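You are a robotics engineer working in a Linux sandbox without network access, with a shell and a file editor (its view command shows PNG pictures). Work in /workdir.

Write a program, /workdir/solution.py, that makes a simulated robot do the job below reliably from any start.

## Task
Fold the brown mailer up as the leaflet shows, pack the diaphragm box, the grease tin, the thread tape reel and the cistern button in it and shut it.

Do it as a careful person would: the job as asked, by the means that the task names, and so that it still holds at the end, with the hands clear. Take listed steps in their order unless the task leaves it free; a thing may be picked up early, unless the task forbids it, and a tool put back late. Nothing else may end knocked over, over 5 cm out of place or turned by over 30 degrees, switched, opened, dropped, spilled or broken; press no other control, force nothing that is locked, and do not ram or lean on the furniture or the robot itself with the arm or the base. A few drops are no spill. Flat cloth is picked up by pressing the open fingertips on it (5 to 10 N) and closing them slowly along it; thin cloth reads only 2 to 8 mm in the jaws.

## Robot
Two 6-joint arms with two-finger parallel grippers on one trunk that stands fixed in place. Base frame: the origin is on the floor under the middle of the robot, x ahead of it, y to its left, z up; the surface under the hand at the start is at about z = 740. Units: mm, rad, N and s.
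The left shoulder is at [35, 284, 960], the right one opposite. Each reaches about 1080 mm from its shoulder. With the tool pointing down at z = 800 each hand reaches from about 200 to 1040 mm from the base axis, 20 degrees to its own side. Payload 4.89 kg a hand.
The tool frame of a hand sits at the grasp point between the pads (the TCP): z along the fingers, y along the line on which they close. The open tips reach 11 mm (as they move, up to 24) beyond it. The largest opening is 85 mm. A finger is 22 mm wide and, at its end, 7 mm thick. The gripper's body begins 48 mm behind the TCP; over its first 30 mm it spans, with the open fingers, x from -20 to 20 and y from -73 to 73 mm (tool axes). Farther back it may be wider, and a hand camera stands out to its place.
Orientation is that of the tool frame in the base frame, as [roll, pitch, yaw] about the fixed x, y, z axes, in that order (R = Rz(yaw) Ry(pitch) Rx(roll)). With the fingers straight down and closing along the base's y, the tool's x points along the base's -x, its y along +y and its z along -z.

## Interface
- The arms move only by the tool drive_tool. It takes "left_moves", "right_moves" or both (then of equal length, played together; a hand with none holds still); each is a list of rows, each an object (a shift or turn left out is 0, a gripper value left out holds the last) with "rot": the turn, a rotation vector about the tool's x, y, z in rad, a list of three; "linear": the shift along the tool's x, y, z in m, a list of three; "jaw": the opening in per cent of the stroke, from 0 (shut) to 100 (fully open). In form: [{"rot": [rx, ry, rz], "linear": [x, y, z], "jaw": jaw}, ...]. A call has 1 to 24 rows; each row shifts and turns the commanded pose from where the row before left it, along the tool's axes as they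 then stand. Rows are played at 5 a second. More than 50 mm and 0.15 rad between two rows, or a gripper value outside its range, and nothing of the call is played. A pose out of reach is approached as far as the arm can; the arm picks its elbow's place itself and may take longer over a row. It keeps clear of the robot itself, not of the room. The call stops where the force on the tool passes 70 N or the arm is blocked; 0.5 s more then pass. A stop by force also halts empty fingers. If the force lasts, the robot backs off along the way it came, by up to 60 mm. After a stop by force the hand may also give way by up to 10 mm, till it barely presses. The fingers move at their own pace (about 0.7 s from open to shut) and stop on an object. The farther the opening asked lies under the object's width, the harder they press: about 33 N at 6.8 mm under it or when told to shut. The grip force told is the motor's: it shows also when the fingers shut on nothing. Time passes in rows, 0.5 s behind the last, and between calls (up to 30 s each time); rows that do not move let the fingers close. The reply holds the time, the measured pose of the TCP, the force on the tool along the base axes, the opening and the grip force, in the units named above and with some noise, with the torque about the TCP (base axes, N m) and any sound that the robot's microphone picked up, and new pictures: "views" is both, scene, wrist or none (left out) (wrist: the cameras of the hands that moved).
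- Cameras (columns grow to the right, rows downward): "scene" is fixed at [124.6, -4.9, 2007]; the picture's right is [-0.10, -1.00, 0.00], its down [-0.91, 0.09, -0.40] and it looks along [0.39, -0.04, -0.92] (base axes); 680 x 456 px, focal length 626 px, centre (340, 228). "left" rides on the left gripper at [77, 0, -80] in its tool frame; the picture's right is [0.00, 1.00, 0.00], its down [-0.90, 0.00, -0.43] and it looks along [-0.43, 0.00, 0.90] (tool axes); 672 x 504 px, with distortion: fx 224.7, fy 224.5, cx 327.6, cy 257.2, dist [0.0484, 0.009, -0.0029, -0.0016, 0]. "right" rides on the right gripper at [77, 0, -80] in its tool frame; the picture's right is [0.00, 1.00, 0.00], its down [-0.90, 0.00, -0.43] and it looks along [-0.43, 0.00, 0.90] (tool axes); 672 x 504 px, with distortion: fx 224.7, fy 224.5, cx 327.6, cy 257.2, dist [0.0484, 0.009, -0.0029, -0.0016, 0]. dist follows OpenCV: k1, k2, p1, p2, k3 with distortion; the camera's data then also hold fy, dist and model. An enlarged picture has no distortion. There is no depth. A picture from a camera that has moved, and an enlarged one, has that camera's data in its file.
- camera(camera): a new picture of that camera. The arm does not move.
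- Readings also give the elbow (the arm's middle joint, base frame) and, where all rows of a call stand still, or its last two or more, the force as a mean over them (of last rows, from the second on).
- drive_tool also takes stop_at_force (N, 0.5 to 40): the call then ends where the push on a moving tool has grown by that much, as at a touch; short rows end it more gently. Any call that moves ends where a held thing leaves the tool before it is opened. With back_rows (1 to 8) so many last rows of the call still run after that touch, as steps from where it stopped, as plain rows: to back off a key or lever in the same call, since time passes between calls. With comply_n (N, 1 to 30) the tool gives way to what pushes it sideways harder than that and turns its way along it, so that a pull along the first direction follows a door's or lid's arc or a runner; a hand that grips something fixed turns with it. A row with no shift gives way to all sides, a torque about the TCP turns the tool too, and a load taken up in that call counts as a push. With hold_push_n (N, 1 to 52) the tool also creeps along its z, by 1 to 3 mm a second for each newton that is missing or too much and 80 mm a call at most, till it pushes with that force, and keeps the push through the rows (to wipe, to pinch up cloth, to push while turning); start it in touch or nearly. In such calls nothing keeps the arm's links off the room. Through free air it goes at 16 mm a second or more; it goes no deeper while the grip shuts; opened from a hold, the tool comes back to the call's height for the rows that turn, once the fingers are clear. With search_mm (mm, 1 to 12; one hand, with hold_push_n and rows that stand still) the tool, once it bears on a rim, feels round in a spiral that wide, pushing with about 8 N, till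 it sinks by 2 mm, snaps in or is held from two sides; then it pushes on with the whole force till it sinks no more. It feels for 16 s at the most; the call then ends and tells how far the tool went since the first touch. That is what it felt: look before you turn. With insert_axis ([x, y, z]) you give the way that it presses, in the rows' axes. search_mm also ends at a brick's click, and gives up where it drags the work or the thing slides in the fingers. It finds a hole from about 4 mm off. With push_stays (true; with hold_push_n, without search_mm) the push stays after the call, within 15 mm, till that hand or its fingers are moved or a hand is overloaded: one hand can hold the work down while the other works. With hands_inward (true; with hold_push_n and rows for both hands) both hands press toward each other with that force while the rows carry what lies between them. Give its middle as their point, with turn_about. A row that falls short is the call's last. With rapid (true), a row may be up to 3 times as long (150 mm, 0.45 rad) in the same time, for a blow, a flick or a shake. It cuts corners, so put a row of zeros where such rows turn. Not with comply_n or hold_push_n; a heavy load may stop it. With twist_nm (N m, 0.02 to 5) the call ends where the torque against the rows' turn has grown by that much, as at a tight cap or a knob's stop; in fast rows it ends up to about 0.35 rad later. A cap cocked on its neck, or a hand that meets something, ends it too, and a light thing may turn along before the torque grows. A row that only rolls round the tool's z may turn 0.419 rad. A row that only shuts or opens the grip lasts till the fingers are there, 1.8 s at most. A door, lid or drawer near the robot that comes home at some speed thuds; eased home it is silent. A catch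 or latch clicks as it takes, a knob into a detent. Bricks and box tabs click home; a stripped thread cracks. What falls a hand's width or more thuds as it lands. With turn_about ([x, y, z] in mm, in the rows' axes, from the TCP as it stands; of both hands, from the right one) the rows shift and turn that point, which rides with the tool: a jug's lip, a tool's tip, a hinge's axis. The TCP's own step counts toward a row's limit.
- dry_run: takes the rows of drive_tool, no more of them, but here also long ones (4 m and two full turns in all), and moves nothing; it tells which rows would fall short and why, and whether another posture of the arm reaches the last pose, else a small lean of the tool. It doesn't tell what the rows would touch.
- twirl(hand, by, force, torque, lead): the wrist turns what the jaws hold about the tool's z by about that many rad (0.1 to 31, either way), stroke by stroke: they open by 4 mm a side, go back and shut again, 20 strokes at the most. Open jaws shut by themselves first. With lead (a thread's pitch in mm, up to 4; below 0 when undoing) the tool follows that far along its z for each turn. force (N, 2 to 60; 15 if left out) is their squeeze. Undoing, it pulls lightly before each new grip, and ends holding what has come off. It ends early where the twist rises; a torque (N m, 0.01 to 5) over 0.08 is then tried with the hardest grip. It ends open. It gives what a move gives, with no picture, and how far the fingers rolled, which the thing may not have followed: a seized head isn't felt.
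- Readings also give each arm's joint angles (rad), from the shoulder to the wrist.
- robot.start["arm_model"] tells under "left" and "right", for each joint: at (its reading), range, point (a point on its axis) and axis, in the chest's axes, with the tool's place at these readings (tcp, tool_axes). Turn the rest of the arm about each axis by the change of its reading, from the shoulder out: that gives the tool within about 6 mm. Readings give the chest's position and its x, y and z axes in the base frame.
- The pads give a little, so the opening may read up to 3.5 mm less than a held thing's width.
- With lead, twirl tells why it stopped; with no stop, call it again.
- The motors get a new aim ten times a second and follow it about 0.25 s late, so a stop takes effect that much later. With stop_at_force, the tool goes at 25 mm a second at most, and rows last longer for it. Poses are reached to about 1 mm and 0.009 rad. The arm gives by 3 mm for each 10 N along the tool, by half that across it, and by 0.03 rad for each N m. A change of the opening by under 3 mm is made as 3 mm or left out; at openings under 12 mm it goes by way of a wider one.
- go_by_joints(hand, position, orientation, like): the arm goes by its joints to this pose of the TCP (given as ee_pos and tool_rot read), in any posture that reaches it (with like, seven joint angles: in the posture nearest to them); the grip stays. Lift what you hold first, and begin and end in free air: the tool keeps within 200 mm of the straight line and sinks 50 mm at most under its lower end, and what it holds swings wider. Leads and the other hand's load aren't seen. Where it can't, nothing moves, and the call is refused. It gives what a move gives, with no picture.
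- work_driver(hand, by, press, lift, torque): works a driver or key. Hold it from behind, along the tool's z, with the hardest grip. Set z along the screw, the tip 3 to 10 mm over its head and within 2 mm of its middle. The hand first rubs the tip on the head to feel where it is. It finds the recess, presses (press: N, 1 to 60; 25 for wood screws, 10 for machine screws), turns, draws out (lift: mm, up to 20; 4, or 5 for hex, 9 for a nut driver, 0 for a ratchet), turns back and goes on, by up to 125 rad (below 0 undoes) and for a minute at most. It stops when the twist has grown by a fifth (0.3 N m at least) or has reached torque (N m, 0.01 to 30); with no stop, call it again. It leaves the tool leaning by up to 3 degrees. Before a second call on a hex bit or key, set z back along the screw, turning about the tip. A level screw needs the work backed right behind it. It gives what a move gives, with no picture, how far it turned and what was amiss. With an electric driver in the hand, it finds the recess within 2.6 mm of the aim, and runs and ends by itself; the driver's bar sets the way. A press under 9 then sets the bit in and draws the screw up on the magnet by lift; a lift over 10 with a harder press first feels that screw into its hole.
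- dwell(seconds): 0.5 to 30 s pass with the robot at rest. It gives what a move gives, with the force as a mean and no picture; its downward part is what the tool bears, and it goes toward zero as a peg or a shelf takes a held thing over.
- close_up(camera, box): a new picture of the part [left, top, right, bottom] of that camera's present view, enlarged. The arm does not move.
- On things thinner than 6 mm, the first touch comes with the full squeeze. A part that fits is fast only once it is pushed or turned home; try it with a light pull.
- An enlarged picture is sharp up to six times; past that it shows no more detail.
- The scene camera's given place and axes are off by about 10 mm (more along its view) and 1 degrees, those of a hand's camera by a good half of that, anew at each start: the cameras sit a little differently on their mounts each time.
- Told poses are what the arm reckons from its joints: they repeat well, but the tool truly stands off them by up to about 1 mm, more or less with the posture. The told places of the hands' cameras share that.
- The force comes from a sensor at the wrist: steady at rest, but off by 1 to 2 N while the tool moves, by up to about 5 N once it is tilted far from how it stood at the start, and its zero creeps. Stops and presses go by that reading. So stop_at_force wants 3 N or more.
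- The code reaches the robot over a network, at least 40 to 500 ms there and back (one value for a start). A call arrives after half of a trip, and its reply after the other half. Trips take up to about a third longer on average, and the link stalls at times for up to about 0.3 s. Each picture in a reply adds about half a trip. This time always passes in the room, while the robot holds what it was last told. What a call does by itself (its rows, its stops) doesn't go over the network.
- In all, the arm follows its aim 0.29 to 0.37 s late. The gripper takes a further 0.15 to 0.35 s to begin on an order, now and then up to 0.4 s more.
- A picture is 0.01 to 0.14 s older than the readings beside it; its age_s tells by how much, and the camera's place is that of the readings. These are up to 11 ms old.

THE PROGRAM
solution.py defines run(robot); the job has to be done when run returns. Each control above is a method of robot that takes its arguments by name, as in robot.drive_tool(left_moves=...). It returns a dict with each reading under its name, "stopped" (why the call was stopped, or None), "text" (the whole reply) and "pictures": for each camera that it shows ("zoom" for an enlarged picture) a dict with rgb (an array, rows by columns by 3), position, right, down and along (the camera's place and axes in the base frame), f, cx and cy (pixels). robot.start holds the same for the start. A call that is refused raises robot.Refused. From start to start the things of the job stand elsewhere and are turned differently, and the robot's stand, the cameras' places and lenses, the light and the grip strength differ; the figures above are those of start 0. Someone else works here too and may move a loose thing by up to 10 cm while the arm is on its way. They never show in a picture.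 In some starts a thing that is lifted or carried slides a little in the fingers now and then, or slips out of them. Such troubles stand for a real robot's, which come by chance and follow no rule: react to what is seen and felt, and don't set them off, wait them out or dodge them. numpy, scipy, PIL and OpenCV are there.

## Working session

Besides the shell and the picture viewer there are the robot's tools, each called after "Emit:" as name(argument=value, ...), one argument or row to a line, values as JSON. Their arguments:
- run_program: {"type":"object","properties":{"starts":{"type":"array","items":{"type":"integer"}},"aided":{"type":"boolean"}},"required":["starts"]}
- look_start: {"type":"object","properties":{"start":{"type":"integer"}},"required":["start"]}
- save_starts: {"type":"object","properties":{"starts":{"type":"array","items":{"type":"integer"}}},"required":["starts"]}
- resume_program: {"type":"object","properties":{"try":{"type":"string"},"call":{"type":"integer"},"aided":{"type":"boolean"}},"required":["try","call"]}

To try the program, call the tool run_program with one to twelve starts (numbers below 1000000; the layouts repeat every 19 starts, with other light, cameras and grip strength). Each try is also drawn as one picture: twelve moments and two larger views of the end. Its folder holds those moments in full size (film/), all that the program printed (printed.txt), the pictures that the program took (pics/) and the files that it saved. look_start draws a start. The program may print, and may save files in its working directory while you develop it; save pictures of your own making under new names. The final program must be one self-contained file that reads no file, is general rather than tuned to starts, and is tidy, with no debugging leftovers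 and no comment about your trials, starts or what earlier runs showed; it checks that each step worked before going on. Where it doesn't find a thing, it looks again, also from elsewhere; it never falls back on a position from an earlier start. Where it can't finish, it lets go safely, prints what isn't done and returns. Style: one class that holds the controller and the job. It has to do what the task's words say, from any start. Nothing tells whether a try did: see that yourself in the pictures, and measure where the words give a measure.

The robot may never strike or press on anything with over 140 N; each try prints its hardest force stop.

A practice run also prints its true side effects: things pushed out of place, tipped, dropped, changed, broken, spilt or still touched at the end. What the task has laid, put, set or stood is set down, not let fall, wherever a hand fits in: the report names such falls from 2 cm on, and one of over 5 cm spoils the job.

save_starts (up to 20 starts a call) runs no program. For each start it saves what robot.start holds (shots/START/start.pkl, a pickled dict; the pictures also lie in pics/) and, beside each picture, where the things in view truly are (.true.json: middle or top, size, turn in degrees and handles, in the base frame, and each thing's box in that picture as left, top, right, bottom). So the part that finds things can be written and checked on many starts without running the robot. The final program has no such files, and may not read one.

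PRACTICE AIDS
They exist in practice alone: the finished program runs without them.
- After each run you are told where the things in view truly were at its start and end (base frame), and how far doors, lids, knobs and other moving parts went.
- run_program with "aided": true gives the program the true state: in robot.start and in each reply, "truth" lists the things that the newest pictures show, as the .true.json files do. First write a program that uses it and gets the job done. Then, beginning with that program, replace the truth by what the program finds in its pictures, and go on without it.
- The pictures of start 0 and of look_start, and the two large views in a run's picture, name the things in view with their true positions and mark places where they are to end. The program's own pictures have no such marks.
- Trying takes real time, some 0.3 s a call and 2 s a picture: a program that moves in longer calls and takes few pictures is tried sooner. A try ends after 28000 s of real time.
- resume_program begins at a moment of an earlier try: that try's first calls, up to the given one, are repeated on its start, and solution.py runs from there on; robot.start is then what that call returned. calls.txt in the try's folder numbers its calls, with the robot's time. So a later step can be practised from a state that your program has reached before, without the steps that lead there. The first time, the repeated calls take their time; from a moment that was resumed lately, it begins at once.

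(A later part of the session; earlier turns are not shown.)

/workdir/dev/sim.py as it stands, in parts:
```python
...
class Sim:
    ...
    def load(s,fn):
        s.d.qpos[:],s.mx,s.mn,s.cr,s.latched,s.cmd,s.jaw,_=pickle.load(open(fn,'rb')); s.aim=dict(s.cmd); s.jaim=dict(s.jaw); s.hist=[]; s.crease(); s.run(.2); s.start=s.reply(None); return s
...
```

View /tmp/sheet_060.png

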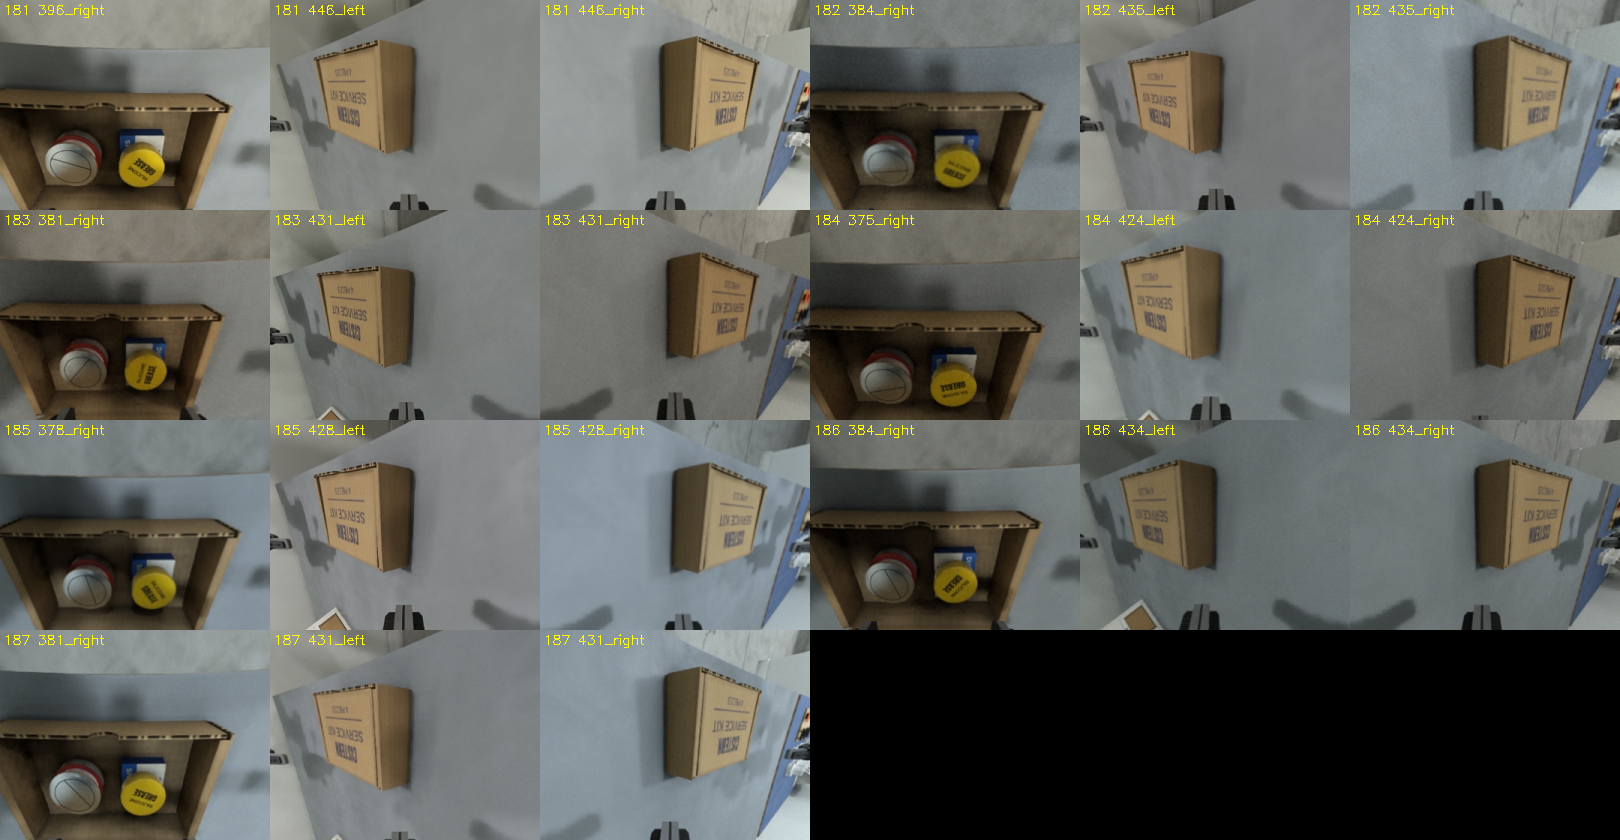

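View /workdir/runs/060_start182/film.png

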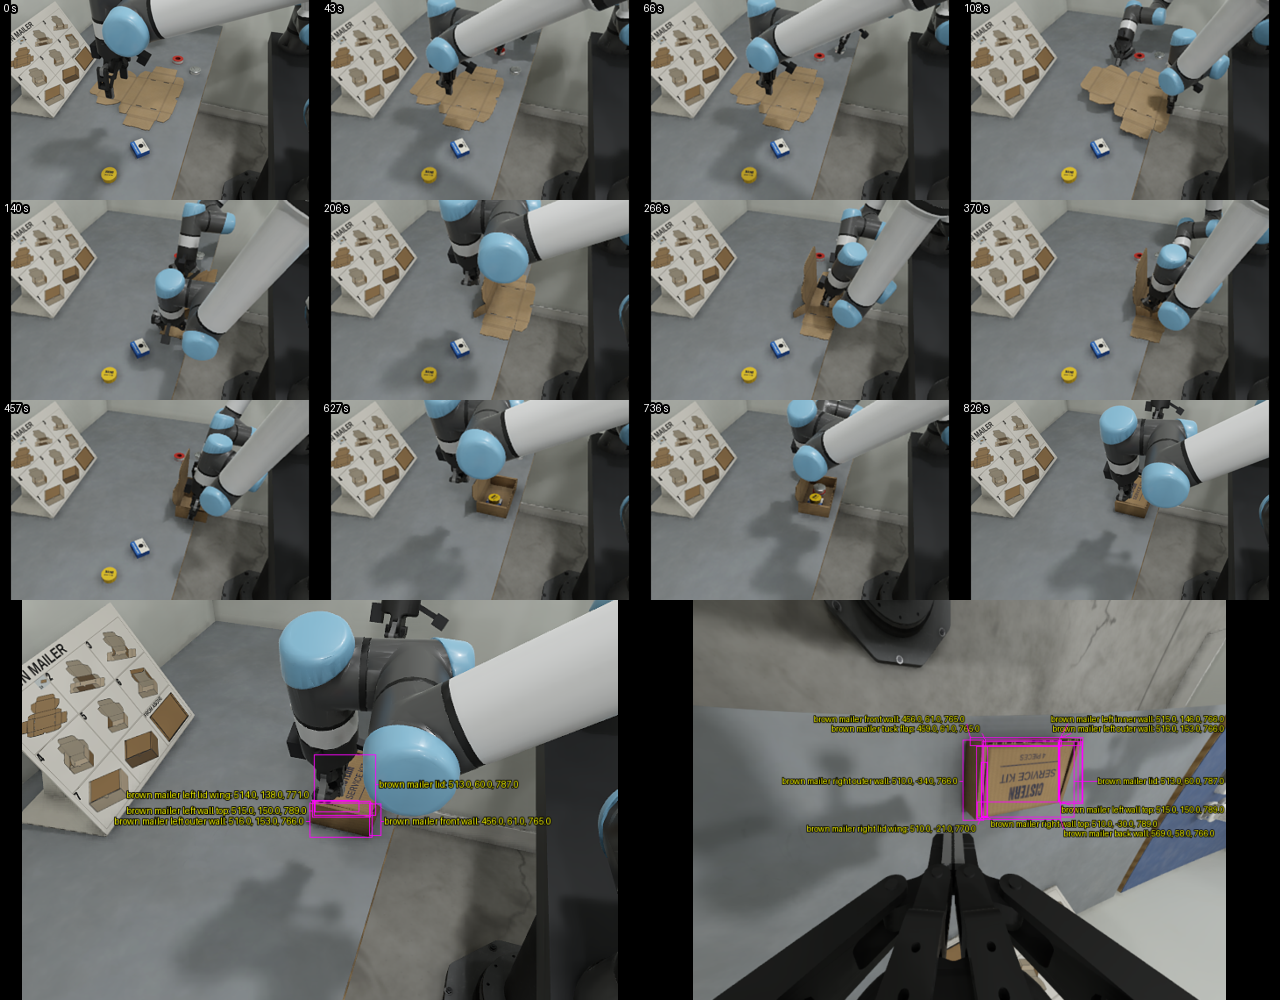

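```bash
cd /workdir && cmp solution.py dev/main_059.py && echo "solution.py == tested build"; grep -c "^class " solution.py; grep -n "^class \|^def \|^import \|^from " solution.py; echo ---; grep -n -i "open(\|imwrite\|imread\|pickle\|truth\|debug\|todo\|trial\|run [0-9]\|start [0-9]" solution.py; echo --- ; for d in runs/059_start* runs/060_start*; do echo "$d: $(cat $d/printed.txt | tr '\n' '|' | cut -c1-260)"; done; echo; head -5 runs/060_start182/calls.txt | cut -c1-250
```

```text
solution.py == tested build
1
4:from the table top. The mailer's frame sits in the middle of its base with y toward the lid; the mailer
7:import math
8:import re
9:from itertools import product
11:import cv2
12:import numpy as np
13:from scipy.spatial.transform import Rotation as Rot
16:def vec(*values):
20:def unit(v):
24:def sin(angle):
28:def cos(angle):
32:def wrap(angle):
36:def turn(axis, angle):
40:def oblong(x0, x1, y0, y1):
68:def blank_panels():
88:def rim_points():
104:def panel_frames(shape):
113:def placed(shape, panel, points):
119:def attitude(spin=0., side=0., back=0.):
124:def tip_length(width):
129:def against(point, normal, R):
134:def spare_reach(hand, tip, R):
140:def drawn_in(hand, tip, R):
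146:def sample(image, pixels):
152:def correlate(image, template):
156:class MailerPacker:
1261:def run(robot):
---
409:            trials = [{**shape, **dict(zip(np.ravel(names), np.ravel(value).astype(float)))} for value in values]
410:            scores = [sum(cv2.mean(vote * self.silhouette(view, trial))[0] for view, vote in zip(views, votes))
411:                      - 1e-6 * sum(abs(trial[name] - shape[name]) for name in np.ravel(names)) for trial in trials]
412:            shape = trials[int(np.argmax(scores))]
452:            trial, mounts = unpack(state)
453:            return np.concatenate([np.sum((self.project(view, placed(trial, m['panel'], m['point']), mounts) - m['pixel']) * m['normal'], 1)
457:            trial, self.mounts = unpack(state)
458:            matches = [self.match_rim(view, trial, reach) for view in views]
---
runs/059_start169: The mailer is folded, packed and shut.|
runs/059_start170: The mailer is folded, packed and shut.|
runs/059_start171: Packing the diaphragm box: stopped in row 5 (left hand): the held thing left the tool; the commanded pose is now the measured one|The mailer is folded, packed and shut.|
runs/059_start172: The mailer is folded, packed and shut.|
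runs/059_start173: The mailer is folded, packed and shut.|
runs/059_start174: The mailer is folded, packed and shut.|
runs/059_start175: The mailer is folded, packed and shut.|
runs/059_start176: The mailer is folded, packed and shut.|
runs/059_start177: The mailer is folded, packed and shut.|
runs/059_start178: The mailer is folded, packed and shut.|
runs/059_start179: The mailer is folded, packed and shut.|
runs/059_start180: The mailer is folded, packed and shut.|
runs/060_start181: The mailer is folded, packed and shut.|
runs/060_start182: Packing the grease tin: stopped in row 10 (left hand): the held thing left the tool; the commanded pose is now the measured one|The mailer is folded, packed and shut.|
runs/060_start183: The mailer is folded, packed and shut.|
runs/060_start184: The mailer is folded, packed and shut.|
runs/060_start185: The mailer is folded, packed and shut.|
runs/060_start186: The mailer is folded, packed and shut.|
runs/060_start187: The mailer is folded, packed and shut.|

1 2.9 s drive_tool
2 4.0 s drive_tool
3 7.3 s drive_tool
4 8.5 s drive_tool
5 12.8 s drive_tool
```

```bash
cd /workdir && grep -n -i "left the\|stopped" runs/060_start182/calls.txt runs/059_start171/calls.txt | cut -c1-260 | tail -20; echo; sed -n 1,40p solution.py
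```

```text
"""Folds the brown mailer, packs the four things into it and shuts it.

Lengths are in mm and angles in degrees. The table's frame has x to the robot's right, y ahead and z up
from the table top. The mailer's frame sits in the middle of its base with y toward the lid; the mailer
is folded at the table's front edge, where both frames are parallel and a finger can get under the card.
"""
import math
import re
from itertools import product

import cv2
import numpy as np
from scipy.spatial.transform import Rotation as Rot


def vec(*values):
    return np.array(values, float)


def unit(v):
    return v / np.linalg.norm(v)


def sin(angle):
    return math.sin(math.radians(angle))


def cos(angle):
    return math.cos(math.radians(angle))


def wrap(angle):
    return (angle + 180) % 360 - 180


def turn(axis, angle):
    return Rot.from_rotvec(axis * math.radians(angle)).as_matrix()


def oblong(x0, x1, y0, y1):
```

```bash
cd /workdir && python3 - <<'E'
import glob,json,os,cv2,numpy as np
d='runs/060_start182/pics'
fs=sorted(glob.glob(d+'/*.png'))
sel=[f for f in fs if 285<=int(os.path.basename(f)[:3])<=360 and 'left' in f]
print([os.path.basename(f) for f in sel])
ims=[]
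for f in sel[:16]:
    im=cv2.resize(cv2.imread(f),(400,300))
    j=json.load(open(f[:-4]+'.json'))
    p=j.get('position') or j.get('pos')
    cv2.putText(im,os.path.basename(f)[:-4]+' '+str([round(x) for x in p] if p else ''),(4,16),0,.45,(0,255,255),1)
    ims.append(im)
while len(ims)%4: ims.append(np.zeros_like(ims[0]))
cv2.imwrite('/tmp/slip182.png',np.vstack([np.hstack(ims[i:i+4]) for i in range(0,len(ims),4)]))
E
```

```text
['293_left.png', '295_left.png', '298_left.png', '311_left.png', '321_left.png', '323_left.png', '339_left.png', '344_left.png', '346_left.png']
```

View /tmp/slip182.png

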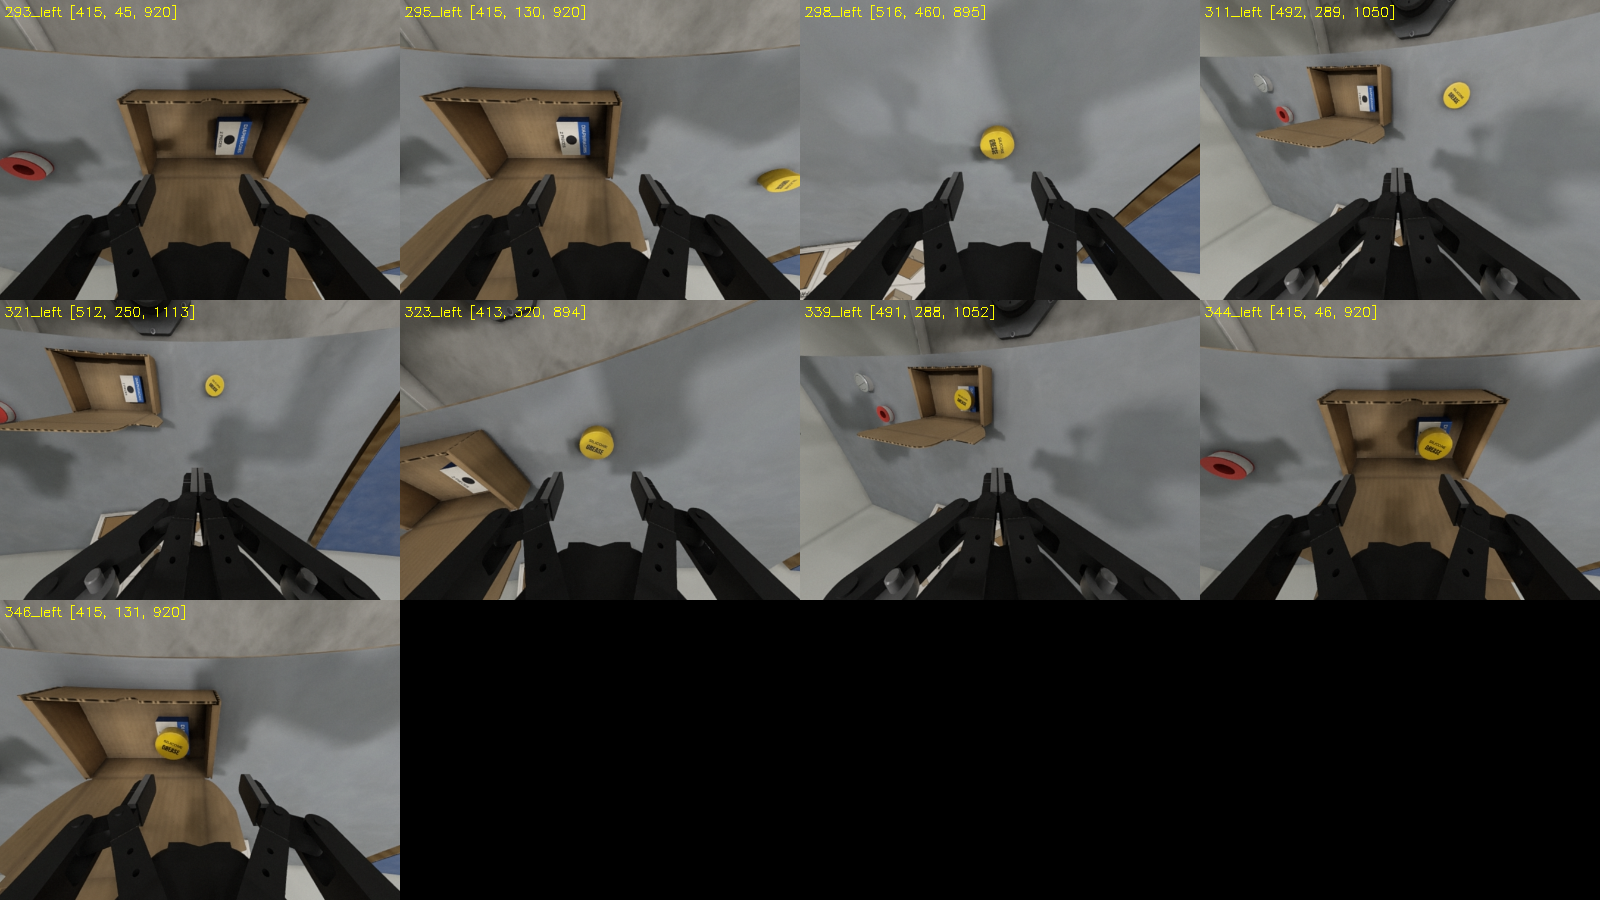

